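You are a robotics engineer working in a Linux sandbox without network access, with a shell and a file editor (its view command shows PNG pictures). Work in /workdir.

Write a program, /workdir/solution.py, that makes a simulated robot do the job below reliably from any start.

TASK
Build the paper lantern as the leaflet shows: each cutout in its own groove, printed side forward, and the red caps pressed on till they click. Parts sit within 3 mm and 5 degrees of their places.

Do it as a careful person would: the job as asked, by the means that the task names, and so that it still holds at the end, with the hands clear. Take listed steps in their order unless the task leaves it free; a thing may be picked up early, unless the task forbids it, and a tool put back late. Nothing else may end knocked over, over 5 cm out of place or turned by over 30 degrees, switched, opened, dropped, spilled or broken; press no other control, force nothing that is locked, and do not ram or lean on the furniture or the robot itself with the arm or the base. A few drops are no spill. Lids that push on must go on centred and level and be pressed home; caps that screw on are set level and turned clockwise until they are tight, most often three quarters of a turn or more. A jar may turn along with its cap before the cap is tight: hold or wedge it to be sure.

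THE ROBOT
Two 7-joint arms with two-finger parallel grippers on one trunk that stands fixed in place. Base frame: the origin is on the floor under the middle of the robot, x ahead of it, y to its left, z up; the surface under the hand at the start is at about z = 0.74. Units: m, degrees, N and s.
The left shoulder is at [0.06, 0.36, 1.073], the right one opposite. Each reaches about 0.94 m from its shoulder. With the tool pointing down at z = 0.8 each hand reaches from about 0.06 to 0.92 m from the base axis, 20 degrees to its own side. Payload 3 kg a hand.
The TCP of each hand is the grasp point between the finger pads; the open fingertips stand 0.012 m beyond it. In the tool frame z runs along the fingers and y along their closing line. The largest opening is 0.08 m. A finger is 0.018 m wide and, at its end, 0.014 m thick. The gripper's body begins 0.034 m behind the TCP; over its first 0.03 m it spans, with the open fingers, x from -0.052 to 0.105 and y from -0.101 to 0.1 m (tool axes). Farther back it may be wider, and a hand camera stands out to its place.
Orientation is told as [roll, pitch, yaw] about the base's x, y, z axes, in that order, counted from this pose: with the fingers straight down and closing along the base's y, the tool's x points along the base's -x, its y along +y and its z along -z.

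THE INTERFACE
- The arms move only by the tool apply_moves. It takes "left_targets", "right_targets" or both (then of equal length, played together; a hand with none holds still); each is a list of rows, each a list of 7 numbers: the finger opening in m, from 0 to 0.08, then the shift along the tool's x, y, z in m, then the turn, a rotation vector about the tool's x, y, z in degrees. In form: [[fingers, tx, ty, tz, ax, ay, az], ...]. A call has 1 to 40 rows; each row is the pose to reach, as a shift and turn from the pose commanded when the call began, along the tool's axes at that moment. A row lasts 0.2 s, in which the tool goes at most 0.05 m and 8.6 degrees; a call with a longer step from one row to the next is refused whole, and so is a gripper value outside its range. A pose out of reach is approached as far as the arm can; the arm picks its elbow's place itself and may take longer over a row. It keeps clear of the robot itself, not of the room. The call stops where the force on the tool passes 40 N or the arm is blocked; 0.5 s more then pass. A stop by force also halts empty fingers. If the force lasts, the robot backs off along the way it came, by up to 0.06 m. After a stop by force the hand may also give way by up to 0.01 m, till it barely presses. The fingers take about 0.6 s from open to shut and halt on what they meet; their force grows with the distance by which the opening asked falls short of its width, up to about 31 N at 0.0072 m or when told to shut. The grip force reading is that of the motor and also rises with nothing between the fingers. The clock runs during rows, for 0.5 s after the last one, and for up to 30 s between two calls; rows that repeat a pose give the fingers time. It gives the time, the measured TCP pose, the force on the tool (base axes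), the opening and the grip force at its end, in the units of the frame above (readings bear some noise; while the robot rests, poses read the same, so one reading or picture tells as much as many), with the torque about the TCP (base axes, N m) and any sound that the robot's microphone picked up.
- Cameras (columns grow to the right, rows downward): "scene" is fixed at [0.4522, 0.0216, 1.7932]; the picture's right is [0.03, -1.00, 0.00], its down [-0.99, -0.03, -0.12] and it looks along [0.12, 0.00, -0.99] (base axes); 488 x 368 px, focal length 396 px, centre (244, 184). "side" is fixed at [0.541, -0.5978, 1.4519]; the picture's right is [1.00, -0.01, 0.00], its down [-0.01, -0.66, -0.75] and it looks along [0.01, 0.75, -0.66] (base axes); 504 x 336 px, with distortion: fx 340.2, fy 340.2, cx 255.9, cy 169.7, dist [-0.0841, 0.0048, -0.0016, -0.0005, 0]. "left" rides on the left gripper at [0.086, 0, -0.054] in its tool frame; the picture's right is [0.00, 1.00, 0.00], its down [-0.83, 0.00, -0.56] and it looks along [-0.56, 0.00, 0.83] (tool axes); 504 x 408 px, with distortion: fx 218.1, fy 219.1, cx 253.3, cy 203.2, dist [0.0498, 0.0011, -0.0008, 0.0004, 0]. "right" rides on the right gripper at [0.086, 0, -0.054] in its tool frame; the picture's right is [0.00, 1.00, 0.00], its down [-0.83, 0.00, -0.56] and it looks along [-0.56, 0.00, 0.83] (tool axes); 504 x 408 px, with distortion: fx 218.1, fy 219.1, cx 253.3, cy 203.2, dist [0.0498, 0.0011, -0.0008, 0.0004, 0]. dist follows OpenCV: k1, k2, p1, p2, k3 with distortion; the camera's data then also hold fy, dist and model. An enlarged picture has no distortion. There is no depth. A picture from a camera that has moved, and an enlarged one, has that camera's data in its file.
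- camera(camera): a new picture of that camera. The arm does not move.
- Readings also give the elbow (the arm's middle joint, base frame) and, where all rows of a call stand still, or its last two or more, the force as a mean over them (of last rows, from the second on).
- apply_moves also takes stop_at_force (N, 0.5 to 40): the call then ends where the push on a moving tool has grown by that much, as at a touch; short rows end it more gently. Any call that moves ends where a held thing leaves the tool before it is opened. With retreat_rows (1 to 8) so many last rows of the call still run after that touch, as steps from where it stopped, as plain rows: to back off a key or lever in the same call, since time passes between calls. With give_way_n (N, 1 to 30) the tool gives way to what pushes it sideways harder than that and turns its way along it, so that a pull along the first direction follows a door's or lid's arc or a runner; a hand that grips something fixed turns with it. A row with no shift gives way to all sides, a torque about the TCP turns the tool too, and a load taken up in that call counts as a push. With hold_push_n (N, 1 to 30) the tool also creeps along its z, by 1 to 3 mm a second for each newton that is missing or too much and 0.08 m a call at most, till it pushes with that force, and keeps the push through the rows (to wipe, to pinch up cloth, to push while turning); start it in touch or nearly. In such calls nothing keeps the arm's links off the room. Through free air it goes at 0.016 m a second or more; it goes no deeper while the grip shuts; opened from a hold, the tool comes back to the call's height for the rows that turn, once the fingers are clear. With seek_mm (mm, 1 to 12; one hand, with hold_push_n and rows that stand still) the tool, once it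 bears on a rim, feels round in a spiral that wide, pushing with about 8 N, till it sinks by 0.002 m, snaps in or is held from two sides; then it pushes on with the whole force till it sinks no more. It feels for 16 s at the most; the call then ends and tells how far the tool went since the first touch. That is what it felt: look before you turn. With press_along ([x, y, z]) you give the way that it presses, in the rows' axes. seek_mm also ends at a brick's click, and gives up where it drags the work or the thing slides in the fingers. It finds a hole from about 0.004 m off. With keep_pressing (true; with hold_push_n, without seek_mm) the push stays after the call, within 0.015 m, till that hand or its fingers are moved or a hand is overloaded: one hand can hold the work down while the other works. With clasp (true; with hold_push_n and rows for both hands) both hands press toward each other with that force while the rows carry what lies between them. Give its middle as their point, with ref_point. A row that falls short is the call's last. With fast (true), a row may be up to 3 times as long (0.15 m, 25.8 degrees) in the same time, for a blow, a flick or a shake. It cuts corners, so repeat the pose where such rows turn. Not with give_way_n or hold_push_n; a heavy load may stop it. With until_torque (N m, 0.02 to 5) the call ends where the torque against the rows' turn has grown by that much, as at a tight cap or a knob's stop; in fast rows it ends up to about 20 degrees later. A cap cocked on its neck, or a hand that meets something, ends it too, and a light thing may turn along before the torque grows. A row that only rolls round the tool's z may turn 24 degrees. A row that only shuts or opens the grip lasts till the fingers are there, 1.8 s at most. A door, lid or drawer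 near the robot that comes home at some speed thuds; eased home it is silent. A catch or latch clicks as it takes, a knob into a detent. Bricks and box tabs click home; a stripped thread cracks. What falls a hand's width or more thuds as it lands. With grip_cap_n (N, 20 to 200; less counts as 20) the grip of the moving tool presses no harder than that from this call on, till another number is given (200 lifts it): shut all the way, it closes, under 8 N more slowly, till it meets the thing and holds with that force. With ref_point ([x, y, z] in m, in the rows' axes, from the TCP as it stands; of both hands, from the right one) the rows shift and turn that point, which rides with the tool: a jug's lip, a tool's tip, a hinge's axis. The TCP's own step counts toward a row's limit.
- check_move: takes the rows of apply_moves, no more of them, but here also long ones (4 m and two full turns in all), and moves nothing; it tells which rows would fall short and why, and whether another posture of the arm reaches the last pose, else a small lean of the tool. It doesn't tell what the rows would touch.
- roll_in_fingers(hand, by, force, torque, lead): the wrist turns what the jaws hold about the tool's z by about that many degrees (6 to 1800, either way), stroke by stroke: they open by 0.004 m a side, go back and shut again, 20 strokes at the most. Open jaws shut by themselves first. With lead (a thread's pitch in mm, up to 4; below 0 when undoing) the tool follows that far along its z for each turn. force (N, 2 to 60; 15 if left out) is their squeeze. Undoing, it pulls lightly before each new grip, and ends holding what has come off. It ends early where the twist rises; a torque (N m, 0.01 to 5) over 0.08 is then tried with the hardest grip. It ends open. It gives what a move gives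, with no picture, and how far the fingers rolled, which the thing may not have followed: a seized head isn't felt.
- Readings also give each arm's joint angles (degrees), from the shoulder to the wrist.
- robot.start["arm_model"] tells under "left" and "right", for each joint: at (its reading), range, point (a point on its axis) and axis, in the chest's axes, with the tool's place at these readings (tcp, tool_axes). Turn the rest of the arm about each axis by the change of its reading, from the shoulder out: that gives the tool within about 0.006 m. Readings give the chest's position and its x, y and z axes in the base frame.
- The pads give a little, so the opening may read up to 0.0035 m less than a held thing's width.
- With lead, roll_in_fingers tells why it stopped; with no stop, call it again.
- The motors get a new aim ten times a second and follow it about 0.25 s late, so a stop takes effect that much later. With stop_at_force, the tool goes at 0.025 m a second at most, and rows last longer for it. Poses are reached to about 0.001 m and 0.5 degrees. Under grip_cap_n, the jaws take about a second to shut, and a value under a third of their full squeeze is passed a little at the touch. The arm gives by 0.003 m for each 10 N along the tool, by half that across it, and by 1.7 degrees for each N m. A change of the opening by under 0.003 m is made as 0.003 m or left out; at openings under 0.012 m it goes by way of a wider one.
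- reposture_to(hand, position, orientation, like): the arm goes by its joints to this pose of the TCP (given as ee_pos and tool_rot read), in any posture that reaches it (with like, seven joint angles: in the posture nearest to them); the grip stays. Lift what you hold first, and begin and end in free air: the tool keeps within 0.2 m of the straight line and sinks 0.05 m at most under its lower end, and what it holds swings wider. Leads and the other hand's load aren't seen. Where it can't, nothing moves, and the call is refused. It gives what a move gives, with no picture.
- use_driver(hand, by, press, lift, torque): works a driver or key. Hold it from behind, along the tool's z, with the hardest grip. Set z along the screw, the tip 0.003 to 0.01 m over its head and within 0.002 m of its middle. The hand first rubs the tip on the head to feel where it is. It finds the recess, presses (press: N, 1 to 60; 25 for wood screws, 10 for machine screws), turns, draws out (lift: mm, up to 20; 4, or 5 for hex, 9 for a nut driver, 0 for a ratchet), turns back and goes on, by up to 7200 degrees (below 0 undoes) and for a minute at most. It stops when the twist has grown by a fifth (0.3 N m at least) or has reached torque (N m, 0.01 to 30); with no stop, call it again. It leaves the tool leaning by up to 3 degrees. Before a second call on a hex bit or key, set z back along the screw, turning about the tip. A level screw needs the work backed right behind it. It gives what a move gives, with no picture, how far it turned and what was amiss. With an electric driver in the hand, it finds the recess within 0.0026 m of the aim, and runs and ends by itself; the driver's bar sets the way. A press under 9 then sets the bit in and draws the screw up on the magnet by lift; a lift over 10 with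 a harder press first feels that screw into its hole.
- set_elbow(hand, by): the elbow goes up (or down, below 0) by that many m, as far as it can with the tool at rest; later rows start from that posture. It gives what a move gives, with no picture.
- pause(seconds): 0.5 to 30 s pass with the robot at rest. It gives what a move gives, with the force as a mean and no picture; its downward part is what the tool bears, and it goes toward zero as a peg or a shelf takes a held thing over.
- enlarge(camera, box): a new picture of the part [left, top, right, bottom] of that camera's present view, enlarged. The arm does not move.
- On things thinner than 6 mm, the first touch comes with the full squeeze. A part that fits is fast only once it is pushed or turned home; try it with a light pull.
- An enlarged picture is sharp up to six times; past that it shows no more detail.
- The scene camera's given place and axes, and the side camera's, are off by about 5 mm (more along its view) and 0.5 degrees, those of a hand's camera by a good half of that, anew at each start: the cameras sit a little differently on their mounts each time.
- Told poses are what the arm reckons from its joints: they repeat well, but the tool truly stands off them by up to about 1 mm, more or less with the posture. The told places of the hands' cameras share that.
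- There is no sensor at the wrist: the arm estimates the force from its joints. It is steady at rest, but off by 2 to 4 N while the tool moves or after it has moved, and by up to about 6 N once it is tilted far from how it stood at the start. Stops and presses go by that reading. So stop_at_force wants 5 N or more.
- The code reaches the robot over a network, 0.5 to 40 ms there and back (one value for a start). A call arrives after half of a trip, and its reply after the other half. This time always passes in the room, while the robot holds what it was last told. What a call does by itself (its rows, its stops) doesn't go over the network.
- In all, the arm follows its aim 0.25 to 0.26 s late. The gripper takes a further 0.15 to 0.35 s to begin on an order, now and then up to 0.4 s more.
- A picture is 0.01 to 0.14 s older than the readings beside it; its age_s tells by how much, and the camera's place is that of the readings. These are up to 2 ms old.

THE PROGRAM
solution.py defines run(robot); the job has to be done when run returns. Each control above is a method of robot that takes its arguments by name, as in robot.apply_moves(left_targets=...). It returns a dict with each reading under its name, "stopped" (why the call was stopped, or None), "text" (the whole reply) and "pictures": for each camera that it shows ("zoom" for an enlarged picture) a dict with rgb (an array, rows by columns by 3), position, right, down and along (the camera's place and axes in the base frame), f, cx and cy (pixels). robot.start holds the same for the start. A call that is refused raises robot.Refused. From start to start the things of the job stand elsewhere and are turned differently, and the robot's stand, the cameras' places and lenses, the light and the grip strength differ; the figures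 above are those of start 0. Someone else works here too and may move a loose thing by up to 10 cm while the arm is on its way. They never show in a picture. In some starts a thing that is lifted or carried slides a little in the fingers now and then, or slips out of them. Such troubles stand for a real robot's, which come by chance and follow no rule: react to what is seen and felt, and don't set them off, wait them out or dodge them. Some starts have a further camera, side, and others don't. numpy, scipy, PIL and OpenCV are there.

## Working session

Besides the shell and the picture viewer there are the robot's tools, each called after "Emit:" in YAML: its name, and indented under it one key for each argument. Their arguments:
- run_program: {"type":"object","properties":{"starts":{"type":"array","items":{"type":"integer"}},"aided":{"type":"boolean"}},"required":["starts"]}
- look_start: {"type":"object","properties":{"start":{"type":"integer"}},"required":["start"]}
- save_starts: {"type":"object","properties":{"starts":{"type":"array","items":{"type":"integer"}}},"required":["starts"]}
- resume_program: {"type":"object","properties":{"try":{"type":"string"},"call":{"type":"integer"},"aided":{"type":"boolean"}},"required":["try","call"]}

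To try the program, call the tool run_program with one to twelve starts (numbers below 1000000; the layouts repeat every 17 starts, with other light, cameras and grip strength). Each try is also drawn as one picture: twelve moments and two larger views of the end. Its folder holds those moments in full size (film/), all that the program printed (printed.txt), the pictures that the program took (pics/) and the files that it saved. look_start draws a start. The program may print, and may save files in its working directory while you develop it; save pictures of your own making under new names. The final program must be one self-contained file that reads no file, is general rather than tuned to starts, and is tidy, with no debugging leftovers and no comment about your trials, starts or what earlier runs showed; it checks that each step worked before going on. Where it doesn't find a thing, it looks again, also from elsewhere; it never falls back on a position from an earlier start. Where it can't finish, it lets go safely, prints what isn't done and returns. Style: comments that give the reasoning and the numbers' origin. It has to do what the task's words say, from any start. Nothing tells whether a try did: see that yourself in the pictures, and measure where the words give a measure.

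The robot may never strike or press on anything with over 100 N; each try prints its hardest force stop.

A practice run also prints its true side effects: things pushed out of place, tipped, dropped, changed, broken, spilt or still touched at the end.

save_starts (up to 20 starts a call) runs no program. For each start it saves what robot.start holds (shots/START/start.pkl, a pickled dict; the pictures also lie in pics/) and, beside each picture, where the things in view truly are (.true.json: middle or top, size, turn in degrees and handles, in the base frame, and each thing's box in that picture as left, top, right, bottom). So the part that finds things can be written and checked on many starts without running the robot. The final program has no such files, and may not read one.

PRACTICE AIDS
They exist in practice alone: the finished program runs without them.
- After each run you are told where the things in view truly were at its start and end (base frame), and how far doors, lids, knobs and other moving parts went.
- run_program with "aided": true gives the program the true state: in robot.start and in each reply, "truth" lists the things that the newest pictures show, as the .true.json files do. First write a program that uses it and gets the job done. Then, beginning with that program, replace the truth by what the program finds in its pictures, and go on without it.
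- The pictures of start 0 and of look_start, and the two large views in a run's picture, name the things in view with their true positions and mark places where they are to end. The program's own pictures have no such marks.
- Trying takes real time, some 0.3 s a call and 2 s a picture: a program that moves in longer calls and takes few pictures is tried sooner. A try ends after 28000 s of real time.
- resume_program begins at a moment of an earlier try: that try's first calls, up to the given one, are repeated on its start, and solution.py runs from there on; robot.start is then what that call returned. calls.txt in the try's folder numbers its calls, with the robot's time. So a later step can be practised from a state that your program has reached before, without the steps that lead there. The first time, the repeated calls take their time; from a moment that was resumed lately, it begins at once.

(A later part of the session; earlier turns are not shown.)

```bash
cd /workdir; cat src/00_head.py src/10_geometry.py src/20_parts.py
```

```text
import functools
import itertools

import cv2
import numpy as np
from scipy.optimize import linear_sum_assignment
from scipy.spatial.transform import Rotation


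# ----------------------------------------------------------------------------------------------
# Poses: 4 x 4 matrices, metres and degrees
# ----------------------------------------------------------------------------------------------

MM = 0.001
UP = np.array([0.0, 0.0, 1.0])
FINGERS_DOWN = np.diag([-1.0, 1.0, -1.0])    # the tool's axes at roll = pitch = yaw = 0


def pose(position=(0, 0, 0), rotation=None):
    T = np.eye(4)
    T[:3, 3] = position
    if rotation is not None:
        T[:3, :3] = rotation
    return T


def turn(rotvec):
    """Rotation matrix of a rotation vector in degrees."""
    return cv2.Rodrigues(np.radians(np.asarray(rotvec, float)))[0]


def rotvec(R):
    return Rotation.from_matrix(R[:3, :3]).as_rotvec(degrees=True)


def inverse(T):
    return pose(-T[:3, :3].T @ T[:3, 3], T[:3, :3].T)


def apply(T, points):
    return np.asarray(points) @ T[:3, :3].T + T[:3, 3]


def shifted(T, shift):
    """T moved along the base's axes."""
    return pose(T[:3, 3] + shift, T[:3, :3])


def upright(x, y, z, yaw=0.0):
    return pose((x, y, z), turn((0, 0, yaw)))


def heading(T):
    """Direction of a pose's x axis, seen from above."""
    return np.degrees(np.arctan2(T[1, 0], T[0, 0]))


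def angle_between(a, b):
    return np.degrees(np.arctan2(np.linalg.norm(np.cross(a, b)), np.dot(a, b)))


def gap(A, B):
    """Distance and angle between two poses."""
    return np.linalg.norm(A[:3, 3] - B[:3, 3]), np.linalg.norm(rotvec(A[:3, :3].T @ B[:3, :3]))


def unit(v):
    v = np.asarray(v, float)
    return v / np.maximum(np.linalg.norm(v, axis=-1, keepdims=True), 1e-12)


def wrap(angle):
    return (angle + 180.0) % 360.0 - 180.0


def swing(a, b):
    """The smallest rotation that takes direction a to direction b."""
    return turn(unit(np.cross(a, b)) * angle_between(a, b))


# ----------------------------------------------------------------------------------------------
# Shapes: unions of convex solids. They give the edges to look for, what hides what, and clearance
# ----------------------------------------------------------------------------------------------

class Solid:
    """A convex solid, lofted through loops of equally many corners (mm)."""

    def __init__(self, loops, drawn=True):
        V = np.asarray(loops, float) * MM
        rings, n = V.shape[:2]
        self.loops, self.corners, self.drawn = V, V.reshape(-1, 3), drawn
        middle = self.corners.mean(0)
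        nxt = np.roll(V, -1, axis=1)
        sides = np.cross(nxt[1:] - V[:-1], V[1:] - nxt[:-1]).reshape(-1, 3)
        ends = [np.cross(loop, np.roll(loop, -1, axis=0)).sum(0) for loop in (V[0], V[-1])]
        self.normals = unit(np.vstack([sides] + ends))
        on_face = np.vstack([V[:-1].reshape(-1, 3), V[0, 0], V[-1, 0]])
        self.normals *= np.sign(np.sum(self.normals * (on_face - middle), 1))[:, None]
        self.offsets = np.sum(self.normals * on_face, 1)
        self.middle, self.radius = middle, np.linalg.norm(self.corners - middle, axis=1).max()
        # Each edge: its two corners and the two faces that meet in it.
        bottom, top = (rings - 1) * n, (rings - 1) * n + 1
        edges = []
        for r in range(rings):
            for i in range(n):
                edges.append((r * n + i, r * n + (i + 1) % n,
                              (r - 1) * n + i if r else bottom, r * n + i if r < rings - 1 else top))
                if r < rings - 1:
                    edges.append((r * n + i, (r + 1) * n + i, r * n + (i - 1) % n, r * n + i))
        self.edges = np.array(edges)

    def outside(self, points):
        """How far outside each point lies (a lower bound; negative inside)."""
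        return (points @ self.normals.T - self.offsets).max(-1)

    def skin(self, spacing):
        """Points all over the surface, at most so far apart."""
        V = self.loops
        hubs = [np.tile(loop.mean(0), (len(loop), 1)) for loop in (V[0], V[-1])]
        points = []
        for low, high in zip([hubs[0], *V], [*V, hubs[1]]):
            for t in np.linspace(0, 1, int(np.linalg.norm(high - low, axis=1).max() / spacing) + 2):
                loop = low + t * (high - low)
                for a, b in zip(loop, np.roll(loop, -1, axis=0)):
                    points.append(np.linspace(a, b, int(np.linalg.norm(b - a) / spacing) + 1, endpoint=False))
        return np.vstack(points)

    def hides(self, eye, points, grow):
        """Which lines of sight from the eye to the points pass through the solid, grown by so much."""
        rays = points - eye
        t = np.clip((rays @ (self.middle - eye)) / np.sum(rays * rays, 1), 0, 1)
        hit = np.linalg.norm(eye + t[:, None] * rays - self.middle, axis=1) < self.radius + 2 * abs(grow)
        room = self.offsets + grow - self.normals @ eye
        speed = rays[hit] @ self.normals.T
        speed[np.abs(speed) < 1e-12] = 1e-12
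        t = room / speed
        enter = np.where(speed < 0, t, 0).max(1)
        leave = np.where(speed > 0, t, 1).min(1)
        hit[hit] = enter < leave
        return hit


def rectangle(x0, x1, y0, y1, z):
    return [(x0, y0, z), (x1, y0, z), (x1, y1, z), (x0, y1, z)]


def box(x0, x1, y0, y1, z0, z1, drawn=True):
    return Solid([rectangle(x0, x1, y0, y1, z0), rectangle(x0, x1, y0, y1, z1)], drawn)


def lathe(profile, x=0.0, y=0.0, sides=32, drawn=True):
    """A solid of revolution about an upright axis; the profile lists (radius, height)."""
    a = np.arange(sides) * 2 * np.pi / sides
    return Solid([np.c_[x + r * np.cos(a), y + r * np.sin(a), np.full(sides, z)] for r, z in profile], drawn)


def circle(x, y, z, radius):
    """A level circle as a list of chords."""
    a = np.arange(33) * 2 * np.pi / 32
    points = np.c_[x + radius * np.cos(a), y + radius * np.sin(a), np.full(33, z)]
    return list(zip(points[:-1], points[1:]))


class Shape:
    """Solids, plus further lines (pairs of points, mm) such as the rims of holes."""

    def __init__(self, solids=(), lines=()):
        self.solids = list(solids)
        parts = [(s.corners[s.edges[:, 0]], s.corners[s.edges[:, 1]],
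                  s.normals[s.edges[:, 2]], s.normals[s.edges[:, 3]]) for s in solids if s.drawn]
        ends = np.reshape(lines, (-1, 2, 3)) * MM
        # Two opposite faces make a line a silhouette from wherever it is seen.
        parts.append((ends[:, 0], ends[:, 1], np.tile(UP, (len(ends), 1)), np.tile(-UP, (len(ends), 1))))
        self.a, self.b, self.n1, self.n2 = (np.vstack(p) for p in zip(*parts))
        self.sharp = np.sum(self.n1 * self.n2, 1) < np.cos(np.radians(40))
        corners = np.vstack([s.corners for s in solids] + [self.a, self.b])
        self.bounds = np.array(list(itertools.product(*zip(corners.min(0), corners.max(0)))))

    def skin(self):
        return np.vstack([s.skin(4 * MM) for s in self.solids])

    def hides(self, eye, points, grow):
        hidden = np.zeros(len(points), bool)
        for s in self.solids:
            hidden |= s.hides(eye, points, grow)
        return hidden

    def outline(self, eye, spacing):
        """Points on the creases and silhouettes that show from the eye: (points, edge numbers)."""
        front1 = np.sum(self.n1 * (eye - self.a), 1) > 0
        front2 = np.sum(self.n2 * (eye - self.a), 1) > 0
        shown = np.flatnonzero((front1 != front2) | (front1 & self.sharp))
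        a, b = self.a[shown], self.b[shown]
        seen_length = np.linalg.norm(np.cross(unit(a - eye), unit(b - eye)), axis=1)
        counts = np.clip(np.round(seen_length / spacing), 1, 80).astype(int)
        edge = np.repeat(shown, counts)
        along = np.concatenate([(np.arange(c) + 0.5) / c for c in counts])
        points = self.a[edge] + along[:, None] * (self.b[edge] - self.a[edge])
        # An edge that touches a neighbouring solid is a seam or a shadowed corner, no clean edge.
        touching = sum((s.outside(points) < 0.05 * MM for s in self.solids), np.zeros(len(points))) > 1
        keep = ~touching & ~self.hides(eye, points, -0.1 * MM)
        return points[keep], edge[keep]


# ----------------------------------------------------------------------------------------------
# The kit and the hand. All sizes (mm) were measured in enlarged pictures taken from several sides
# ----------------------------------------------------------------------------------------------

TABLE = 0.74           # m, as the robot's description gives it
MAT_HEIGHT = 8.0

# The frame's axes: origin under the middle between the pins, x along the cards, y to the back.
FLOOR, RING_TOP, WALL_TOP, PIN_TOP = 14.0, 20.0, 118.9, 134.0
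PIN_X, RING_X, RING_Y, GROOVE_PITCH = 83.0, 42.0, 88.0, 15.0
# A card's axes: origin in the middle of its lower edge, x along it, y to its unprinted back.
CARD_HEIGHT, CARD_HALF = 104.0, 75.0
STAND_FLOOR, STAND_TOP, SLOT_PITCH = 6.0, 32.0, 40.0
ROOF_PLATE = 7.0

# The leaflet's steps 3 to 9, which fill the grooves from the back to the front.
CARD_ORDER = ("diffuser", "star", "mountain", "forest", "village", "fir", "gate")


def frame_shape():
    solids, lines = [box(-92.7, 92.7, -56.9, 114.6, 0, FLOOR - 0.4)], []    # less its bevels
    for s in (-1, 1):
        solids.append(box(s * 75.9, s * 89.7, -54.9, 54.9, FLOOR - 0.4, WALL_TOP))
        solids.append(lathe([(3, WALL_TOP), (3, 131.3), (1.8, PIN_TOP)], s * PIN_X, sides=16))
        lines += circle(s * RING_X, RING_Y, RING_TOP, 19.4) + circle(s * RING_X, RING_Y, RING_TOP, 22.55)
        for k in range(8):    # eight ribs leave seven grooves, 3.2 wide and 7.1 at the mouth
            y = (k - 3.5) * GROOVE_PITCH
            y0, y1 = max(y - 5.9, -54.9), min(y + 5.9, 54.9)
            loops = [rectangle(s * 70, s * 75.9, y0, y1, z) for z in (FLOOR - 0.4, 115.7)]
            loops.append(rectangle(s * 70, s * 75.9, y0 + 1.95 * (k > 0), y1 - 1.95 * (k < 7), WALL_TOP))
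            solids.append(Solid(loops))
    solids += [lathe([(22.5, FLOOR), (22.5, RING_TOP - 0.2)], s * RING_X, RING_Y, 12, False) for s in (-1, 1)]
    return Shape(solids, lines)


def roof_shape():
    solids = [box(s * 72.1, s * 93, -56.9, 56.9, 0, ROOF_PLATE) for s in (-1, 1)]
    solids += [box(-72.1, 72.1, s * 49.1, s * 56.9, 0, ROOF_PLATE) for s in (-1, 1)]
    solids += [box(-14.9, 14.9, -49.1, 49.1, 0, ROOF_PLATE), lathe([(13, ROOF_PLATE), (13, 28.3), (12.6, 30)])]
    return Shape(solids, circle(-PIN_X, 0, ROOF_PLATE, 3.8) + circle(PIN_X, 0, ROOF_PLATE, 3.8))


def slot_places(count):
    """Where a stand holds its cards, in its own axes (which are a card's)."""
    return [pose((0, (k - (count - 1) / 2) * SLOT_PITCH * MM, STAND_FLOOR * MM)) for k in range(count)]


def stand_shape(count):
    end = count * SLOT_PITCH / 2 - 4
    cuts = [-end] + [T[1, 3] / MM + d for T in slot_places(count) for d in (-2.7, 2.7)] + [end]
    posts = [box(s * 48, s * 60, a, b, STAND_FLOOR, STAND_TOP) for s in (-1, 1) for a, b in zip(cuts[::2], cuts[1::2])]
    return Shape([box(-59.8, 59.8, -end, end, 0, STAND_FLOOR)] + posts)


FRAME = frame_shape()
ROOF = roof_shape()
STANDS = {count: stand_shape(count) for count in (3, 4)}
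CARD = Shape([box(-CARD_HALF, CARD_HALF, -1.03, 1.03, 0, CARD_HEIGHT)])
TEALIGHT = Shape([lathe([(18.55, 0), (18.55, 19)]),
                  lathe([(2.5, 19), (4.6, 26), (3, 33.3), (0.55, 39)], sides=16)])
CAP = Shape([lathe([(9, 0), (9, 14.1), (8, 16.3), (6.8, 18.3), (4.7, 19.5), (2, 20)], sides=24)])
MAT = Shape([box(-390, 390, -160, 160, 0, MAT_HEIGHT)])

FINGERTIP = 12.0    # beyond the TCP


@functools.lru_cache(maxsize=None)
def gripper_shape(half):
    """Fingers (opened by `half` each) and palm: what the hand's own camera sees of it."""
    solids = [Solid([rectangle(-21, 21, -96, 96, -34), rectangle(-25, 25, -105, 105, -45),
                     rectangle(-27, 27, -105, 105, -126)], False)]
    for s in (-1, 1):
        def across(x, y0, y1, z):
            return rectangle(-x, x, s * (half + y0), s * (half + y1), z)
        solids += [Solid([across(9, 0, 14, FINGERTIP), across(9, 0, 14, -5.3)], False),
                   Solid([across(9, 7.5, 15.3, -5.3), across(10.5, 17.5, 26.5, -24)], False),
                   Solid([across(10.5, 10.5, 26.5, -23), across(10.5, 10.5, 26.5, -34)], False)]
    return Shape(solids)


# The rest of the hand: the box at its back, the camera with its stalk, and the flange.
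HAND_REST = Shape([box(-54, -28, -17, 17, -83, -43), box(74, 114, -15, 15, -84, -46), box(20, 80, -6, 6, -98, -66),
                   lathe([(46, -110), (46, -90)], sides=12), lathe([(92, -160), (92, -108)], sides=12)])


def finger_marks(half):
    """Clean edges of the pads and fingers, which show where the camera truly sits on the hand."""
    marks = [((8.9, 9.09, -3), (8.9, 9.09, 8)), ((8.9, 13.99, -3), (8.9, 13.99, 8)),
             ((7.5, 3, 10.82), (7.5, 11, 10.82)), ((-8.9, 2.5, -5.23), (-8.9, 6, -5.23)),
             ((-7, 7.81, -5.36), (7, 7.81, -5.36)), ((8.9, 2.5, -5.36), (8.9, 6, -5.36)),
             ((9, 16.14, -7), (10, 22.45, -18))]
    return Shape(lines=np.vstack([(np.array(marks) + (0, half, 0)) * (1, s, 1) for s in (-1, 1)]))
```

```bash
cd /workdir; cat src/30_vision.py src/40_arm.py
```

```text
# ----------------------------------------------------------------------------------------------
# Pictures, and fitting shapes to their edges
# ----------------------------------------------------------------------------------------------

# Where a hand's camera is told to sit (tool axes); its x is the picture's right, its z the view.
MOUNT = pose((0.086, 0.0, -0.05405), turn((0, -34.22, 0)) @ turn((0, 0, 90)))


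class Body:
    """A shape with a pose: in the base frame, or in the tool frame of the hand that holds it.

    `slack` says how far a fit may move it from `prior`: three shifts (mm) and three turns
    (degrees) along its own axes."""

    def __init__(self, shape, T, slack=None, hand=None, name=""):
        self.shape, self.T, self.hand, self.name = shape, T, hand, name
        self.prior, self.slack = T, slack
        self.support = self.seen = 0.0

    def loosen(self, slack, T=None):
        self.T = self.prior = self.T if T is None else T
        self.slack = slack
        return self

    def nudge(self, step):
        self.T = self.T @ pose(step[:3], turn(np.degrees(step[3:])))


class View:
    """An undistorted picture with its camera. For a hand's camera, `mount` is a Body in the tool frame."""

    def __init__(self, picture, mount=None, blockers=()):
        self.rgb = np.asarray(picture["rgb"])[..., :3]
        self.smooth = cv2.GaussianBlur(self.rgb.astype(np.float32), (0, 0), 0.7)
        self.f, self.centre = float(picture["f"]), np.array([picture["cx"], picture["cy"]], float)
        self.size = np.array(self.rgb.shape[1::-1])
        axes = np.column_stack([picture[k] for k in ("right", "down", "along")])
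        told = pose(picture["position"], Rotation.from_matrix(axes).as_matrix())
        self.mount, self.blockers, self.tensors = mount, list(blockers), {}
        # The told pose of the tool is a Body too, so that a fit can allow for its small errors.
        self.carrier = Body(None, told @ inverse(MOUNT) if mount else told)

    @property
    def camera(self):
        return self.carrier.T @ self.mount.T if self.mount else self.carrier.T

    def place(self, body):
        """A body's pose in the base frame when the picture was taken."""
        return self.carrier.T @ body.T if body.hand else body.T

    def project(self, points):
        """Pixels and depths of points in the base frame."""
        local = apply(inverse(self.camera), points)
        depth = np.maximum(local[..., 2], 1e-3)
        return local[..., :2] / depth[..., None] * self.f + self.centre, depth

    def on_level(self, pixels, z):
        """Where the lines of sight through these pixels meet the level z."""
        flat = (np.asarray(pixels, float) - self.centre) / self.f
        rays = np.concatenate([flat, np.ones_like(flat[..., :1])], -1) @ self.camera[:3, :3].T
        eye = self.camera[:3, 3]
        return eye + rays * ((z - eye[2]) / np.minimum(rays[..., 2], -1e-3))[..., None]

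    def edge_tensor(self, blur_px):
        """Direction and (saturated) strength of the colour edges, spread over so many pixels."""
        if blur_px not in self.tensors:
            gx, gy = (cv2.Sobel(self.smooth, cv2.CV_32F, *d) / 8 for d in ((1, 0), (0, 1)))
            tensor = np.dstack([(gx * gx).sum(2), (gx * gy).sum(2), (gy * gy).sum(2)])
            tensor /= tensor[..., :1] + tensor[..., 2:] + 10.0 ** 2
            self.tensors[blur_px] = cv2.GaussianBlur(tensor, (0, 0), blur_px)
        return self.tensors[blur_px]

    def inside(self, pixels, margin=3):
        return np.all((pixels > margin) & (pixels < self.size - 1 - margin), -1)

    def visible(self, points, others=(), grow=1.0 * MM):
        """Which points lie in the picture and behind neither the hand nor the other bodies."""
        shown = self.inside(self.project(points)[0])
        for body in [*self.blockers, *others]:
            into = inverse(self.place(body))
            shown[shown] = ~body.shape.hides(apply(into, self.camera[:3, 3]), apply(into, points[shown]), grow)
        return shown


def sample(image, pixels):
    """Bilinear look-up at an array of (column, row)."""
    flat = pixels.reshape(-1, 2).astype(np.float32)
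    count = len(flat)
    flat = np.resize(flat, (count // 1024 + 1, 1024, 2))
    values = cv2.remap(image, flat, None, cv2.INTER_LINEAR, borderMode=cv2.BORDER_REPLICATE)
    return values.reshape((-1,) + image.shape[2:])[:count].reshape(pixels.shape[:-1] + image.shape[2:])


class Outline:
    """The points on a body's edges that a view should show, and where it does show edges near them."""

    def __init__(self, view, body, others, spacing_px=7.0, grow=1.0 * MM):
        self.view, self.body = view, body
        T, shape = view.place(body), body.shape
        points, edge = shape.outline(apply(inverse(T), view.camera[:3, 3]), spacing_px / view.f)
        shown = view.visible(apply(T, points), [b for b in others if b is not body], grow)
        self.points, self.edge = points[shown], edge[shown]
        self.tangents = unit(shape.b[self.edge] - shape.a[self.edge])

    def in_picture(self):
        T = self.view.place(self.body)
        pixels, depth = self.view.project(apply(T, self.points))
        ahead = self.view.project(apply(T, self.points + 1e-4 * self.tangents))[0]
        along = unit(ahead - pixels)
        return pixels, depth, along, along[:, ::-1] * (1, -1)

    def measure(self, reach):
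        """Look across each point, up to `reach` (m; 2.5 px at least), for a step in colour."""
        pixels, depth, along, self.normals = self.in_picture()
        span = np.clip(reach * self.view.f / depth, 2.5, 40)
        steps = np.arange(-np.ceil(span.max()) - 2, np.ceil(span.max()) + 2.1, 0.5)
        grid = pixels[:, None] + steps[:, None] * self.normals[:, None]
        profile = sum(sample(self.view.smooth, grid + k * along[:, None]) for k in (-2, -1, 0, 1, 2)) / 5
        slope = np.linalg.norm(profile[:, 2:] - profile[:, :-2], axis=2)    # levels per pixel
        left, mid, right, steps = slope[:, :-2], slope[:, 1:-1], slope[:, 2:], steps[2:-2]
        peak = (mid >= left) & (mid > right) & (np.abs(steps) <= span[:, None])
        merit = peak * np.sqrt(np.minimum(mid, 40)) * np.exp(-0.7 * (steps / span[:, None]) ** 2)
        i, j = np.arange(len(pixels)), merit.argmax(1)
        bend = np.minimum(left[i, j] - 2 * mid[i, j] + right[i, j], -1e-6)
        offset = steps[j] + 0.25 * np.clip((left[i, j] - right[i, j]) / bend, -1, 1)
        self.found = pixels + offset[:, None] * self.normals
        # Grain alone gives slopes of up to about 2 levels a pixel; from 8 on an edge is beyond doubt.
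        self.quality = np.clip((mid[i, j] - 2) / 6, 0, 1) * peak[i, j]
        # Points on one edge share their errors, so a long edge counts as no more than four.
        self.share = np.minimum(1, 4 / np.bincount(self.edge)[self.edge])

    def residuals(self):
        """Distances (m) from the edges found, their noise, the points, and d(distance)/d(point)."""
        view = self.view
        points = apply(view.place(self.body), self.points)
        pixels, depth = view.project(points)
        slant = np.sum(self.normals * (pixels - view.centre), 1) / view.f
        gradient = np.c_[self.normals, -slant] @ view.camera[:3, :3].T
        scale = depth / view.f
        noise = np.hypot(0.4 * scale, 0.12 * MM)    # 0.4 px in the picture, 0.12 mm in the shapes
        return np.sum(self.normals * (pixels - self.found), 1) * scale, noise, points, gradient


def solve(outlines, free, reach):
    """One robust Gauss-Newton step on the poses of the free bodies."""
    column = {id(b): slice(6 * i, 6 * i + 6) for i, b in enumerate(free)}
    H, g = np.zeros((6 * len(free),) * 2), np.zeros(6 * len(free))
    for body in free:
        slack = np.r_[np.array(body.slack[:3]) * MM, np.radians(body.slack[3:])]
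        off = inverse(body.prior) @ body.T
        H[column[id(body)], column[id(body)]] += np.diag(slack ** -2)
        g[column[id(body)]] += np.r_[off[:3, 3], np.radians(rotvec(off))] / slack ** 2
    for o in outlines:
        r, noise, points, gradient = o.residuals()
        movers = [(o.body, o.view.place(o.body), 1), (o.view.mount, o.view.camera, -1)]
        if not o.body.hand:
            movers.append((o.view.carrier, o.view.carrier.T, -1))
        J = np.zeros((len(r), len(g)))
        for body, T, sign in movers:
            if id(body) in column:
                J[:, column[id(body)]] = sign * np.c_[gradient @ T[:3, :3],
                                                      np.cross(points - T[:3, 3], gradient) @ T[:3, :3]]
        weight = o.quality * o.share / noise ** 2 / (1 + (r / np.maximum(2 * noise, reach / 2)) ** 2) ** 2
        H += J.T @ (J * weight[:, None])
        g += J.T @ (weight * r)
    step = -np.linalg.solve(H, g)
    for body in free:
        body.nudge(step[column[id(body)]])


def fit(views, bodies, others=(), reaches=(4, 2, 1, 0.5), also_free=()):
    """Move the bodies onto the edges in the views, looking ever less far (mm).

    Each body's `support` is then the part of its visible outline that lies on an edge."""
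    free = [b for b in [*bodies, *also_free] if b.slack is not None]
    outlines = []
    for reach in np.array(reaches) * MM:
        outlines = [Outline(v, b, [*bodies, *others], grow=min(reach, 1.5 * MM)) for v in views for b in bodies]
        outlines = [o for o in outlines if len(o.points)]
        for o in outlines:
            o.measure(reach)
        for _ in range(3):
            solve(outlines, free, reach)
    for body in bodies:
        hits = [np.zeros(0)]
        for o in outlines:
            if o.body is body:
                r, noise = o.residuals()[:2]
                hits.append((np.abs(r) < 2.5 * noise) & (o.quality > 0.15))
        hits = np.concatenate(hits)
        body.seen, body.support = len(hits), hits.sum() / max(len(hits), 1)
    return outlines


def edge_scores(view, body, moves, blur_px, others=()):
    """How well the body's outline lies on edges after each of many small moves (4 x 4, its own axes)."""
    outline = Outline(view, body, others, spacing_px=10.0)
    if len(outline.points) < 8:
        return np.zeros(len(moves))
    nx, ny = outline.in_picture()[3].T
    placed = view.place(body) @ moves
    pixels = view.project(outline.points @ placed[:, :3, :3].transpose(0, 2, 1) + placed[:, None, :3, 3])[0]
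    xx, xy, yy = np.moveaxis(sample(view.edge_tensor(blur_px), pixels), -1, 0)
    across = xx * nx * nx + 2 * xy * nx * ny + yy * ny * ny
    # An edge along the outline counts for it, one across it (clutter) against it.
    # Long edges count with the root of their length, so that short ones are heard too.
    weight = np.bincount(outline.edge)[outline.edge] ** -0.5
    return ((1.5 * across - 0.5 * (xx + yy)) * view.inside(pixels)) @ weight / weight.sum()


def grid_moves(x=(0,), y=(0,), z=(0,)):
    """All combinations of these shifts (mm), as poses."""
    shifts = np.array(list(itertools.product(x, y, z))) * MM
    moves = np.tile(np.eye(4), (len(shifts), 1, 1))
    moves[:, :3, 3] = shifts
    return moves


def spread(limit, step):
    return np.arange(-round(limit / step), round(limit / step) + 1) * step


def snap(views, body, moves, blur_px=1.5, others=()):
    """Make the one of these moves after which the body fits the views best."""
    scores = sum(edge_scores(v, body, moves, blur_px, others) for v in views)
    body.T = body.T @ moves[scores.argmax()]
    return scores.max() / len(views)


# ----------------------------------------------------------------------------------------------
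# One arm: reach, moves, grip and camera
# ----------------------------------------------------------------------------------------------

# From robot.start["arm_model"]: shoulder to elbow, elbow to wrist, and the wrist's place,
# which is so far behind the TCP and so far off the tool's axis.
UPPER_ARM, FOREARM, WRIST_BEHIND, WRIST_ASIDE = 0.3266, 0.3928, 0.207, 0.088
FOREARM_KINK = 12.1    # degrees between the forearm's roll axis and the line from elbow to wrist


class Trouble(Exception):
    """A step didn't work. The hands are at rest, and the step may be tried again."""


class Hand:
    def __init__(self, robot, side):
        self.robot, self.side = robot, side
        self.sign = 1 if side == "left" else -1
        model, self.lens = robot.start["arm_model"][side], robot.start["pictures"][side]
        self.shoulder = np.add(model["point"][0], robot.start["chest position"])
        self.roll_range = model["range"][6]
        self.mount = Body(None, MOUNT, (3, 3, 3, 0.4, 0.4, 0.4))    # the camera's stated error
        self.reply = robot.start
        self.opening = self.width
        self.held = None
        # Poses are kept as the pictures tell them. The readings differ from those by a steady offset.
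        self.offset = np.eye(4)
        self.sync(View(self.lens, self.mount))

    @property
    def width(self):
        return self.reply[self.side + "_width"]

    @property
    def force(self):
        return np.array(self.reply[self.side + "_force"])

    def reading(self):
        R = Rotation.from_euler("xyz", self.reply[self.side + "_tool_rot"], degrees=True).as_matrix()
        return self.offset @ pose(self.reply[self.side + "_ee_pos"], R @ FINGERS_DOWN)

    def sync(self, view):
        self.T = view.carrier.T
        self.offset = self.T @ inverse(self.reading()) @ self.offset

    def spare_reach(self, T):
        """By how much (m) the arm could stretch further at this pose."""
        local = T[:3, :3].T @ (T[:3, 3] - self.shoulder) - (0, 0, WRIST_BEHIND)
        return UPPER_ARM + FOREARM - np.hypot(np.hypot(*local[:2]) - WRIST_ASIDE, local[2])

    def posture(self, T):
        """With the elbow up: the wrist's place, its bend, and how far its roll is from an end (degrees)."""
        z = T[:3, 2]
        flange = T[:3, 3] - WRIST_BEHIND * z
        forearm = flange - self.shoulder
        for _ in range(4):
            aside = unit(forearm - z * (forearm @ z))
            wrist = flange - WRIST_ASIDE * aside
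            line = wrist - self.shoulder
            span = np.linalg.norm(line)
            cosine = (span ** 2 + FOREARM ** 2 - UPPER_ARM ** 2) / (2 * span * FOREARM)
            dip = np.arccos(np.clip(cosine, -1, 1)) + np.radians(FOREARM_KINK)
            line /= span
            forearm = np.cos(dip) * line - np.sin(dip) * unit(UP - line * line[2])
        roll = self.sign * np.degrees(np.arctan2(-aside @ T[:3, 1], -aside @ T[:3, 0]))
        low, high = self.roll_range
        return wrist, angle_between(forearm, z), (high - low) / 2 - abs(wrap(roll - (low + high) / 2))

    def within_reach(self, T, spare=3 * MM):
        """The pose, drawn in level toward the shoulder if the arm is too short for it."""
        for _ in range(4):
            lack = spare - self.spare_reach(T)
            if lack > 0:
                T = shifted(T, lack * unit((self.shoulder - T[:3, 3]) * (1, 1, 0)))
        return T

    def twist(self, T):
        """The tool's turn about its own axis, counted so that it never wraps within the wrist's range."""
        level = swing(T[:3, 2], -UP) @ T[:3, :3] @ FINGERS_DOWN
        toward = T[:3, 3] - self.shoulder
        middle = np.degrees(np.arctan2(toward[1], toward[0])) + self.sign * np.mean(self.roll_range)
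        return middle + wrap(heading(level) - middle)

    def line(self, A, B, step=0.04):
        """Poses from A (left out) to B: a straight line, turning the way that the wrist can."""
        (ta, tb), za = (self.twist(A), self.twist(B)), A[:3, 2]
        if gap(A, B)[1] < 20:
            tb = ta + wrap(tb - ta)
        lean = rotvec(swing(za, B[:3, 2]))
        count = int(max(gap(A, B)[0] / step, (abs(tb - ta) + 1.5 * np.linalg.norm(lean)) / 8)) + 1
        return [pose(A[:3, 3] + t * (B[:3, 3] - A[:3, 3]),
                     swing(-UP, turn(t * lean) @ za) @ turn((0, 0, ta + t * (tb - ta))) @ FINGERS_DOWN)
                for t in np.arange(1, count + 1) / count]

    def play(self, poses, **options):
        """One call of apply_moves. False if it was stopped or fell short."""
        back = inverse(self.T)
        rows = [[float(v) for v in (self.opening, *(back @ T)[:3, 3], *rotvec(back @ T))] for T in poses]
        self.reply = self.robot.apply_moves(**{self.side + "_targets": rows}, **options)
        arrived = not self.reply["stopped"] and "out of reach" not in self.reply["text"]
        self.T = poses[-1] if arrived else self.reading()
        return arrived

    def move(self, goal, step=0.04, rest=0, **options):
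        """Go straight to the goal and rest there for so many rows. False if it didn't get there."""
        poses = self.line(self.T, goal, step) + [goal] * rest
        size = 20 if gap(self.T, goal)[1] > 20 or len(poses) > 40 else 40    # 20 rows turn by 160 degrees at most
        return all(self.play(poses[i:i + size], **options) for i in range(0, len(poses), size))

    def set_opening(self, opening, **options):
        self.opening = opening
        self.play([self.T], **options)

    def rest(self, seconds=0.5):
        self.reply = self.robot.pause(seconds=seconds)

    def look(self, points=None, margin=12):
        """A picture from where the hand is, enlarged to just hold these points (base frame)."""
        lens = self.lens
        size = np.array(lens["rgb"].shape[1::-1], float)
        low, high = np.zeros(2), size
        if points is not None:
            local = apply(inverse(self.T @ self.mount.T), points)
            flat = np.clip(local[:, :2] / np.maximum(local[:, 2:], 0.01), -1.3, 1.3)
            flat *= 1 + lens.get("dist", [0])[0] * np.sum(flat ** 2, 1, keepdims=True)
            pixels = np.clip(flat * lens["f"] + (lens["cx"], lens["cy"]), 0, size)
            # Past six times, enlarging adds no detail.
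            part = size * np.clip(np.max((np.ptp(pixels, axis=0) + 2 * margin) / size), 1 / 6, 1)
            low = np.clip((pixels.min(0) + pixels.max(0) - part) / 2, 0, size - part)
            high = low + part
        reply = self.robot.enlarge(camera=self.side, box=[int(round(v)) for v in (*low, *high)])
        gripper = Body(gripper_shape(round(self.width / 2 / MM * 4) / 4), np.eye(4), hand=self)
        view = View(reply["pictures"]["zoom"], self.mount, [gripper])
        self.sync(view)
        return view


class Room:
    """A map of how high things stand. Nothing on the table overhangs, so where a hand is clear of
    this map, so is its way straight up."""

    CELL, CORNER, CELLS = 2 * MM, np.array([0.0, -0.8]), (650, 850)
    MARGINS = (2, 4, 8, 14)    # mm

    def __init__(self, bodies, table):
        heights = np.full(self.CELLS, table, np.float32)
        pieces = [apply(body.T, solid.corners) for body in bodies for solid in body.shape.solids]
        for corners in sorted(pieces, key=lambda c: c[:, 2].max()):
            cells = np.round((corners[:, 1::-1] - self.CORNER[::-1]) / self.CELL * 16).astype(np.int32)
            cv2.fillConvexPoly(heights, cv2.convexHull(cells), float(corners[:, 2].max()), shift=4)
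        self.grown = [cv2.dilate(heights, cv2.getStructuringElement(cv2.MORPH_ELLIPSE, (m + 1, m + 1)))
                      for m in self.MARGINS]

    def margin(self, points, loose):
        """The widest of the margins (mm) that the points keep. Those not `loose` (fingertips, a
        part being set down) are meant to come close to what is under them."""
        cells = np.clip(np.round((points[:, :2] - self.CORNER) / self.CELL).astype(int), 0, np.array(self.CELLS) - 1)
        kept = 0
        for margin, heights in zip(self.MARGINS, self.grown):
            if np.any(points[:, 2] - np.where(loose, margin, 0.5) * MM < heights[cells[:, 0], cells[:, 1]]):
                break
            kept = margin
        return kept

    def clearance(self, hand, T, opening, carrying=False):
        """The margin that a hand keeps at a pose: with its wrist and, on its way, with its load."""
        own = hand_skin(round(opening / 2 / MM))
        if carrying and hand.held:
            own = np.vstack([own, apply(hand.held.T, hand.held.shape.skin)])
        points = np.vstack([apply(T, own), hand.posture(T)[0] + WRIST_BALL])
        return self.margin(points, np.r_[carrying | (own[:, 2] < 0), np.ones(len(WRIST_BALL), bool)])


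WRIST_BALL = lathe([(25, -68), (55, -45), (72, 0)], sides=16).skin(8 * MM)


@functools.lru_cache(maxsize=None)
def hand_skin(half):
    return np.vstack([gripper_shape(half).skin, HAND_REST.skin])
```

```bash
cd /workdir; cat dev/lib.py dev/base.py dev/reach.py dev/truths.py dev/tile.py; cat solution.py; ls runs/006_start3 runs/006_start3/* | head -80; ls shots/0 shots/0/pics
```

```text
import glob,pickle,sys,os
for f in sorted(glob.glob('/workdir/src/[0-9]*.py')): exec(compile(open(f).read(),f,'exec'))
from PIL import Image
np.set_printoptions(precision=2,suppress=True,linewidth=160)
def load(f): return pickle.load(open(f,'rb'))
def overlay(view,outlines,scale=2,label=''):
    im=cv2.resize(np.ascontiguousarray(view.rgb),None,fx=scale,fy=scale,interpolation=cv2.INTER_CUBIC)
    for o in outlines:
        if o.view is not view: continue
        px=o.in_picture()[0]
        if hasattr(o,'found'): r,n=o.residuals()[:2]; ok=(np.abs(r)<2.5*n)&(o.quality>.15)
        else: ok=np.ones(len(px),bool)
        for p,k in zip(px,ok): cv2.circle(im,tuple(int(v) for v in ((p+.5)*scale-.5)*16),16,(0,255,0) if k else (255,0,255),-1,cv2.LINE_AA,4)
    cv2.putText(im,label,(4,14),0,.5,(255,255,0),1)
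    return im
def sheet(ims,cols,out):
    h=max(i.shape[0] for i in ims);w=max(i.shape[1] for i in ims)
    W=np.zeros((h*((len(ims)+cols-1)//cols),w*cols,3),np.uint8)
    for k,i in enumerate(ims): W[k//cols*h:k//cols*h+i.shape[0],k%cols*w:k%cols*w+i.shape[1]]=i
    Image.fromarray(W).save(out)
def p6(T): return np.r_[T[:3,3]*1000,rotvec(T)]
def fit_dims(make,d,keys,outlines,bodies,sig=0.5):
    """one GN step on dims, given measured outlines"""
    from scipy.optimize import least_squares
    os_=[o for o in outlines if o.body in bodies]
    sh=os_[0].body.shape
    ts=[np.sum((o.points-o.body.shape.a[o.edge])*o.tangents,1)/np.linalg.norm(o.body.shape.b[o.edge]-o.body.shape.a[o.edge],axis=1) for o in os_]
    def res(x):
        dd=dict(d); dd.update(zip(keys,x)); s=make(dd); R=[]
        for o,t in zip(os_,ts):
            keep=o.points; o.points=s.a[o.edge]+t[:,None]*(s.b[o.edge]-s.a[o.edge])
            r,n=o.residuals()[:2]; o.points=keep
            R.append(r/n*np.sqrt(o.quality*o.share))
        return np.r_[np.concatenate(R),(x-x0)/sig]
    x0=np.array([d[k] for k in keys],float)
    r=least_squares(res,x0,loss='cauchy',f_scale=1.5,max_nfev=4,diff_step=None)
    d.update(zip(keys,r.x))
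    for b in bodies: b.shape=make(d)
def joint(make,d,keys,O,bodies,free,reach,sig=2.,iters=3):
    """joint GN on dims and poses; bodies: list using make(d) (or dict body->make)"""
    mk=(lambda b:make) if callable(make) else (lambda b:make[id(b)])
    ts={id(o):np.sum((o.points-o.body.shape.a[o.edge])*o.tangents,1)/np.linalg.norm(o.body.shape.b[o.edge]-o.body.shape.a[o.edge],axis=1) for o in O if o.body in bodies}
    def pts(o,s): return s.a[o.edge]+ts[id(o)][:,None]*(s.b[o.edge]-s.a[o.edge])
    for it in range(iters):
        n=6*len(free); N=n+len(keys); col={id(b):slice(6*i,6*i+6) for i,b in enumerate(free)}
        H=np.zeros((N,N)); g=np.zeros(N)
        for b in free:
            sl=np.r_[np.array(b.slack[:3])*MM,np.radians(b.slack[3:])]; off=inverse(b.prior)@b.T
            H[col[id(b)],col[id(b)]]+=np.diag(sl**-2); g[col[id(b)]]+=np.r_[off[:3,3],np.radians(rotvec(off))]/sl**2
        H[n:,n:]+=np.eye(len(keys))/sig**2
        cache={}
        def sh(b,k):
            key=(id(mk(b)),k)
            if key not in cache: cache[key]=mk(b)(d if k is None else {**d,k:d[k]+.01})
            return cache[key]
        for o in O:
            if o.body in bodies: o.points=pts(o,sh(o.body,None))
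            r,noise,P,G=o.residuals(); J=np.zeros((len(r),N))
            mv=[(o.body,o.view.place(o.body),1),(o.view.mount,o.view.camera,-1)]+([] if o.body.hand else [(o.view.carrier,o.view.carrier.T,-1)])
            for b,T,s in mv:
                if id(b) in col: J[:,col[id(b)]]=s*np.c_[G@T[:3,:3],np.cross(P-T[:3,3],G)@T[:3,:3]]
            if o.body in bodies:
                GL=G@o.view.place(o.body)[:3,:3]
                for i,k in enumerate(keys): J[:,n+i]=np.sum(GL*(pts(o,sh(o.body,k))-o.points),1)/.01
            w=o.quality*o.share/noise**2/(1+(r/np.maximum(2*noise,reach*MM/2))**2)**2
            H+=J.T@(J*w[:,None]); g+=J.T@(w*r)
        C=np.linalg.inv(H); st=-C@g
        for b in free: b.nudge(st[col[id(b)]])
        for i,k in enumerate(keys): d[k]+=st[n+i]
        for b in bodies: b.shape=mk(b)(d)
    return dict(zip(keys,np.sqrt(np.diag(C))[n:]))
def measure_all(V,B,reach,others=()):
    O=[Outline(v,b,[*B,*others]) for v in V for b in B]; O=[o for o in O if len(o.points)]
    for o in O: o.measure(reach*MM)
    return O
def showd(d,s): print(', '.join(f"{k}={d[k]:.2f}"+(f"({s[k]:.2f})" if k in s else '') for k in d))
import numpy as np, cv2, pickle, time
from scipy.spatial.transform import Rotation as Rot
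from PIL import Image
R0=np.diag([-1.,1,-1])
def rpy2R(r): return Rot.from_euler('xyz',r,degrees=True).as_matrix()@R0
def R2rpy(R): return Rot.from_matrix(R@R0.T).as_euler('xyz',degrees=True)
class Arm:
    def __init__(s,robot,hand):
        s.r=robot; s.h=hand; st=robot.start
        s.p=np.array(st[hand+'_ee_pos'],float); s.R=rpy2R(st[hand+'_tool_rot']); s.w=0.08 if st[hand+'_width']>0.078 else st[hand+'_width']
    def go(s,p=None,R=None,w=None,step=0.045,rstep=8,hold=0,**kw):
        p=s.p if p is None else np.array(p,float); R=s.R if R is None else R; w=s.w if w is None else w
        d=s.R.T@(p-s.p); rv=Rot.from_matrix(s.R.T@R).as_rotvec(degrees=True)
        n=int(max(1,np.ceil(np.linalg.norm(d)/step),np.ceil(np.linalg.norm(rv)/rstep)))
        rows=[[w,*(d*i/n),*(rv*i/n)] for i in range(1,n+1)]
        rows+= [rows[-1]]*hold
        o=s.r.apply_moves(**{s.h+'_targets':[[float(x) for x in r] for r in rows]},**kw)
        s.w=w
        if o['stopped']:
            s.p=np.array(o[s.h+'_ee_pos']); s.R=rpy2R(o[s.h+'_tool_rot'])
        else: s.p=p; s.R=R
        return o
def save(name,pic):
    Image.fromarray(pic['rgb']).save(name+'.png'); pickle.dump(pic,open(name+'.pkl','wb'))
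def proj(pic,P):
    d=np.array(P)-pic['position']; z=d@pic['along']
    return pic['cx']+pic['f']*(d@pic['right'])/z, pic['cy']+pic['f']*(d@pic['down'])/z
def zoom(robot,h,P,half,name,full=None):
    full=full or robot.camera(camera=h)['pictures'][h]
    u,v=proj(full,P); hv=half*408/504
    u=np.clip(u,half,504-half); v=np.clip(v,hv,408-hv)
    o=robot.enlarge(camera=h,box=[int(u-half),int(v-hv),int(u+half),int(v+hv)]); save(name,o['pictures']['zoom']); return full
import json,glob,numpy as np
from scipy.spatial.transform import Rotation as Rot
def rz(a): return Rot.from_euler('z',a,degrees=True).as_matrix()
def truth(s):
    seen={}
    for f in glob.glob(f'/workdir/shots/{s}/pics/*.true.json'):
        for t in json.load(open(f))['things']:
            if 'size' in t: seen[(t['name'],tuple(t['centre']))]=t
    return list(seen.values())
SH={'left':np.array([.06,.36,1.073]),'right':np.array([.06,-.36,1.073])}
def slack(h,p,R):
    v=R.T@(p-0.207*R[:,2]-SH[h]); r=np.hypot(v[0],v[1])
    ang=np.degrees(np.arctan2(-v[1],-v[0]))  # yaw - az
    q7=ang if h=='left' else -ang
    if q7>135: q7-=360
    return 0.7194-np.hypot(r-.088,v[2]), min(119-q7,q7+209)
if __name__=='__main__':
  order=['diffuser','star','mountain','forest','village','fir','gate']
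  for s in range(17):
    T=truth(s); F=[t for t in T if t['name']=='lantern frame'][0]
    Rf=rz(F['yaw']); of=np.array(F['centre'])+Rf@[0,-0.028,0]
    out=[]
    for i,n in enumerate(order):
        C=[t for t in T if t['name'].startswith(n)][0]; Rc=rz(C['yaw'])
        g=of+Rf@[0,0.045-0.015*i,0]
        best=None
        for h in SH:
          for sg in (1,-1):
            for off in (0,.01,-.01,.02,-.02,.03,-.03,.04,-.04,.05,-.05):
              for lean in (0,10,-10,20,30):
                G=np.diag([sg,-sg,-1.])@Rot.from_euler('y',lean,degrees=True).as_matrix()
                a=np.array([*C['centre'][:2],.89])+Rc@[off*sg,0,0]; b=np.array([*g[:2],.98])+Rf@[off*sg,0,0]
                s1,q1=slack(h,a,Rc@G); s2,q2=slack(h,b,Rf@G)
                if min(q1,q2)<8: continue
                cost=abs(off)*100+abs(lean)*.3+max(0,.01-s2)*3000+max(0,.003-s1)*1500
                if best is None or cost<best[0]: best=(cost,h[0],sg,off,lean,round(s1*1000),round(s2*1000))
        if best[0]>0: out.append((n,)+best[1:])
    print(s,F['centre'][:2],F['yaw'],out)
import json,glob,pickle,sys
for s in range(17):
    st=pickle.load(open(f'shots/{s}/start.pkl','rb'))
    print('==',s,st['left_ee_pos'],st['right_ee_pos'],list(st['pictures']), [round(float(x),2) for x in st['pictures']['scene']['position']])
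    seen={}
    for f in glob.glob(f'shots/{s}/pics/*.true.json'):
        for t in json.load(open(f))['things']:
            if 'size' not in t: print('   ??',t); continue
            seen[(t['name'],tuple(t['centre']))]=t
    for k in sorted(seen):
        t=seen[k]
        if 'cutout' in t['name'] or 'diffuser' in t['name']: continue
        print('   ',t['name'],t['centre'],t['yaw'],t['tilt'])
    print('    cards',[(k[0].split()[0],seen[k]['centre'][:2],seen[k]['yaw'],seen[k]['tilt']) for k in sorted(seen,key=lambda k:k[1]) if 'cutout' in k[0] or 'diff' in k[0]])
import sys
from PIL import Image, ImageDraw
out=sys.argv[1]; cols=int(sys.argv[2]); sc=float(sys.argv[3]); fs=sys.argv[4:]
rot=False
if fs[0]=='rot': rot=True; fs=fs[1:]
ims=[Image.open(f).convert('RGB') for f in fs]
if rot: ims=[i.rotate(180) for i in ims]
w=int(max(i.size[0] for i in ims)*sc);h=int(max(i.size[1] for i in ims)*sc)
W=Image.new('RGB',(w*cols,h*((len(ims)+cols-1)//cols)))
for k,i in enumerate(ims):
    i=i.resize((int(i.size[0]*sc),int(i.size[1]*sc)),Image.LANCZOS)
    ImageDraw.Draw(i).text((3,3),fs[k].split('/')[-1],fill=(255,255,0))
    W.paste(i,((k%cols)*w,(k//cols)*h))
W.save(out)
import numpy as np, cv2, pickle, time
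from scipy.spatial.transform import Rotation as Rot
from PIL import Image
R0=np.diag([-1.,1,-1])
def rpy2R(r): return Rot.from_euler('xyz',r,degrees=True).as_matrix()@R0
def R2rpy(R): return Rot.from_matrix(R@R0.T).as_euler('xyz',degrees=True)
class Arm:
    def __init__(s,robot,hand):
        s.r=robot; s.h=hand; st=robot.start
        s.p=np.array(st[hand+'_ee_pos'],float); s.R=rpy2R(st[hand+'_tool_rot']); s.w=0.08 if st[hand+'_width']>0.078 else st[hand+'_width']
    def go(s,p=None,R=None,w=None,step=0.045,rstep=8,hold=0,**kw):
        p=s.p if p is None else np.array(p,float); R=s.R if R is None else R; w=s.w if w is None else w
        d=s.R.T@(p-s.p); rv=Rot.from_matrix(s.R.T@R).as_rotvec(degrees=True)
        n=int(max(1,np.ceil(np.linalg.norm(d)/step),np.ceil(np.linalg.norm(rv)/rstep)))
        rows=[[w,*(d*i/n),*(rv*i/n)] for i in range(1,n+1)]
        rows+= [rows[-1]]*hold
        o=s.r.apply_moves(**{s.h+'_targets':[[float(x) for x in r] for r in rows]},**kw)
        s.w=w
        if o['stopped']:
            s.p=np.array(o[s.h+'_ee_pos']); s.R=rpy2R(o[s.h+'_tool_rot'])
        else: s.p=p; s.R=R
        return o
def save(name,pic):
    Image.fromarray(pic['rgb']).save(name+'.png'); pickle.dump(pic,open(name+'.pkl','wb'))
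def proj(pic,P):
    d=np.array(P)-pic['position']; z=d@pic['along']
    return pic['cx']+pic['f']*(d@pic['right'])/z, pic['cy']+pic['f']*(d@pic['down'])/z
def zoom(robot,h,P,half,name,full=None):
    full=full or robot.camera(camera=h)['pictures'][h]
    u,v=proj(full,P); hv=half*408/504
    u=np.clip(u,half,504-half); v=np.clip(v,hv,408-hv)
    o=robot.enlarge(camera=h,box=[int(u-half),int(v-hv),int(u+half),int(v+hv)]); save(name,o['pictures']['zoom']); return full
def look(A,robot,P,d,yaw,tilt,name,half,w=None):
    R=rpy2R([0,34.22-tilt,yaw]); al=R@[-.5624,0,.8269]; cam=np.array(P)-d*al; p=cam-R@[.086,0,-.054]
    if abs(yaw-A.yaw)>170: A.go(R=rpy2R([0,10,(yaw+A.yaw)/2]))
    A.yaw=yaw
    o=A.go(p,R,hold=4,w=w)
    if o['stopped'] or 'out of reach' in o['text']: print(name,o['text'])
    hv=half*408/504
    o=robot.enlarge(camera=A.h,box=[int(253-half),int(203-hv),int(253+half),int(203+hv)]); save(name,o['pictures']['zoom'])
def zb(robot,h,b,name):
    o=robot.enlarge(camera=h,box=b); save(name,o['pictures']['zoom'])
def run(robot):
    L=Arm(robot,'left'); Rr=Arm(robot,'right'); L.yaw=Rr.yaw=0
    T={}
    for t in robot.start['truth']: T.setdefault(t['name'],[]).append(t)
    pickle.dump(T,open('truth.pkl','wb'))
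    Rr.go([0.35,-0.42,1.12])
    for A,sg in ((L,1),(Rr,-1)):
        h=A.h; F=np.array(T['lantern frame'][0]['centre'])
        for i,(yaw,tilt,d) in enumerate([(0,15,.30),(0,45,.28),(-60,35,.28),(-120 if sg>0 else -65,30,.28),(60 if sg>0 else 120,30,.28),(-sg*80,10,.24)]):
            look(A,robot,F+[0,0,.02],d,yaw,tilt,f'{h}_frame{i}',125)
        for w in (0.0,0.02,0.08):
            A.go([0.4,sg*.3,1.05],rpy2R([0,0,0]),w=w,hold=8); A.yaw=0
            zb(robot,h,[130,210,376,408],f'{h}_fing{int(w*1000)}')
            if w==0: zb(robot,h,[193,245,313,342],f'{h}_fing0z')
            if w==.08: zb(robot,h,[95,255,195,336],f'{h}_fing80a');zb(robot,h,[312,255,412,336],f'{h}_fing80b')
        if sg>0:
            P=np.array(T['roof frame'][0]['centre'])
            for i,(yaw,tilt) in enumerate([(0,10),(-60,40),(30,50)]): look(A,robot,P,.24,yaw,tilt,f'{h}_roof{i}',115)
            P=np.array([t for t in T['card stand'] if t['size'][1]>.14][0]['centre'])+[0,0,.04]
            for i,(yaw,tilt) in enumerate([(0,25),(-80,35),(50,40),(0,60)]): look(A,robot,P,.27,yaw,tilt,f'{h}_stand{i}',110)
        else:
            for i,(yaw,tilt) in enumerate([(0,20),(60,40),(-30,50)]):
                look(A,robot,T['battery tealight'][0]['centre'],.17,yaw,tilt,f'{h}_tea{i}',42)
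            for i,(yaw,tilt) in enumerate([(0,20),(60,40),(-30,50)]):
                look(A,robot,T['pin cap'][0]['centre'],.17,yaw,tilt,f'{h}_cap{i}',42)
            P=np.array([t for t in T['card stand'] if t['size'][1]<.14][0]['centre'])+[0,0,.04]
            A.go(A.p+[0,0,.15])
            for i,(yaw,tilt) in enumerate([(0,25),(80,35),(130,35)]): look(A,robot,P,.27,yaw,tilt,f'{h}_stand{i}',110)
        A.go(A.p+[0,0,.1]); A.go([0.35,sg*0.42,1.12],rpy2R([0,0,0]))
runs/006_start3/calls.txt
runs/006_start3/film.png
runs/006_start3/left_fing0.pkl
runs/006_start3/left_fing0.png
runs/006_start3/left_fing0z.pkl
runs/006_start3/left_fing0z.png
runs/006_start3/left_fing20.pkl
runs/006_start3/left_fing20.png
runs/006_start3/left_fing80.pkl
runs/006_start3/left_fing80.png
runs/006_start3/left_fing80a.pkl
runs/006_start3/left_fing80a.png
runs/006_start3/left_fing80b.pkl
runs/006_start3/left_fing80b.png
runs/006_start3/left_frame0.pkl
runs/006_start3/left_frame0.png
runs/006_start3/left_frame1.pkl
runs/006_start3/left_frame1.png
runs/006_start3/left_frame2.pkl
runs/006_start3/left_frame2.png
runs/006_start3/left_frame3.pkl
runs/006_start3/left_frame3.png
runs/006_start3/left_frame4.pkl
runs/006_start3/left_frame4.png
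runs/006_start3/left_frame5.pkl
runs/006_start3/left_frame5.png
runs/006_start3/left_roof0.pkl
runs/006_start3/left_roof0.png
runs/006_start3/left_roof1.pkl
runs/006_start3/left_roof1.png
runs/006_start3/left_roof2.pkl
runs/006_start3/left_roof2.png
runs/006_start3/left_stand0.pkl
runs/006_start3/left_stand0.png
runs/006_start3/left_stand1.pkl
runs/006_start3/left_stand1.png
runs/006_start3/left_stand2.pkl
runs/006_start3/left_stand2.png
runs/006_start3/left_stand3.pkl
runs/006_start3/left_stand3.png
runs/006_start3/printed.txt
runs/006_start3/right_cap0.pkl
runs/006_start3/right_cap0.png
runs/006_start3/right_cap1.pkl
runs/006_start3/right_cap1.png
runs/006_start3/right_cap2.pkl
runs/006_start3/right_cap2.png
runs/006_start3/right_fing0.pkl
runs/006_start3/right_fing0.png
runs/006_start3/right_fing0z.pkl
runs/006_start3/right_fing0z.png
runs/006_start3/right_fing20.pkl
runs/006_start3/right_fing20.png
runs/006_start3/right_fing80.pkl
runs/006_start3/right_fing80.png
runs/006_start3/right_fing80a.pkl
runs/006_start3/right_fing80a.png
runs/006_start3/right_fing80b.pkl
runs/006_start3/right_fing80b.png
runs/006_start3/right_frame0.pkl
runs/006_start3/right_frame0.png
runs/006_start3/right_frame1.pkl
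runs/006_start3/right_frame1.png
runs/006_start3/right_frame2.pkl
runs/006_start3/right_frame2.png
runs/006_start3/right_frame3.pkl
runs/006_start3/right_frame3.png
runs/006_start3/right_frame4.pkl
runs/006_start3/right_frame4.png
runs/006_start3/right_frame5.pkl
runs/006_start3/right_frame5.png
runs/006_start3/right_stand0.pkl
runs/006_start3/right_stand0.png
runs/006_start3/right_stand1.pkl
runs/006_start3/right_stand1.png
runs/006_start3/right_stand2.pkl
runs/006_start3/right_stand2.png
runs/006_start3/right_tea0.pkl
runs/006_start3/right_tea0.png
runs/006_start3/right_tea1.pkl
shots/0:
pics
start.pkl

shots/0/pics:
000_left.json
000_left.png
000_left.true.json
000_right.json
000_right.png
000_right.true.json
000_scene.json
000_scene.png
000_scene.true.json
000_side.json
000_side.png
000_side.true.json
```

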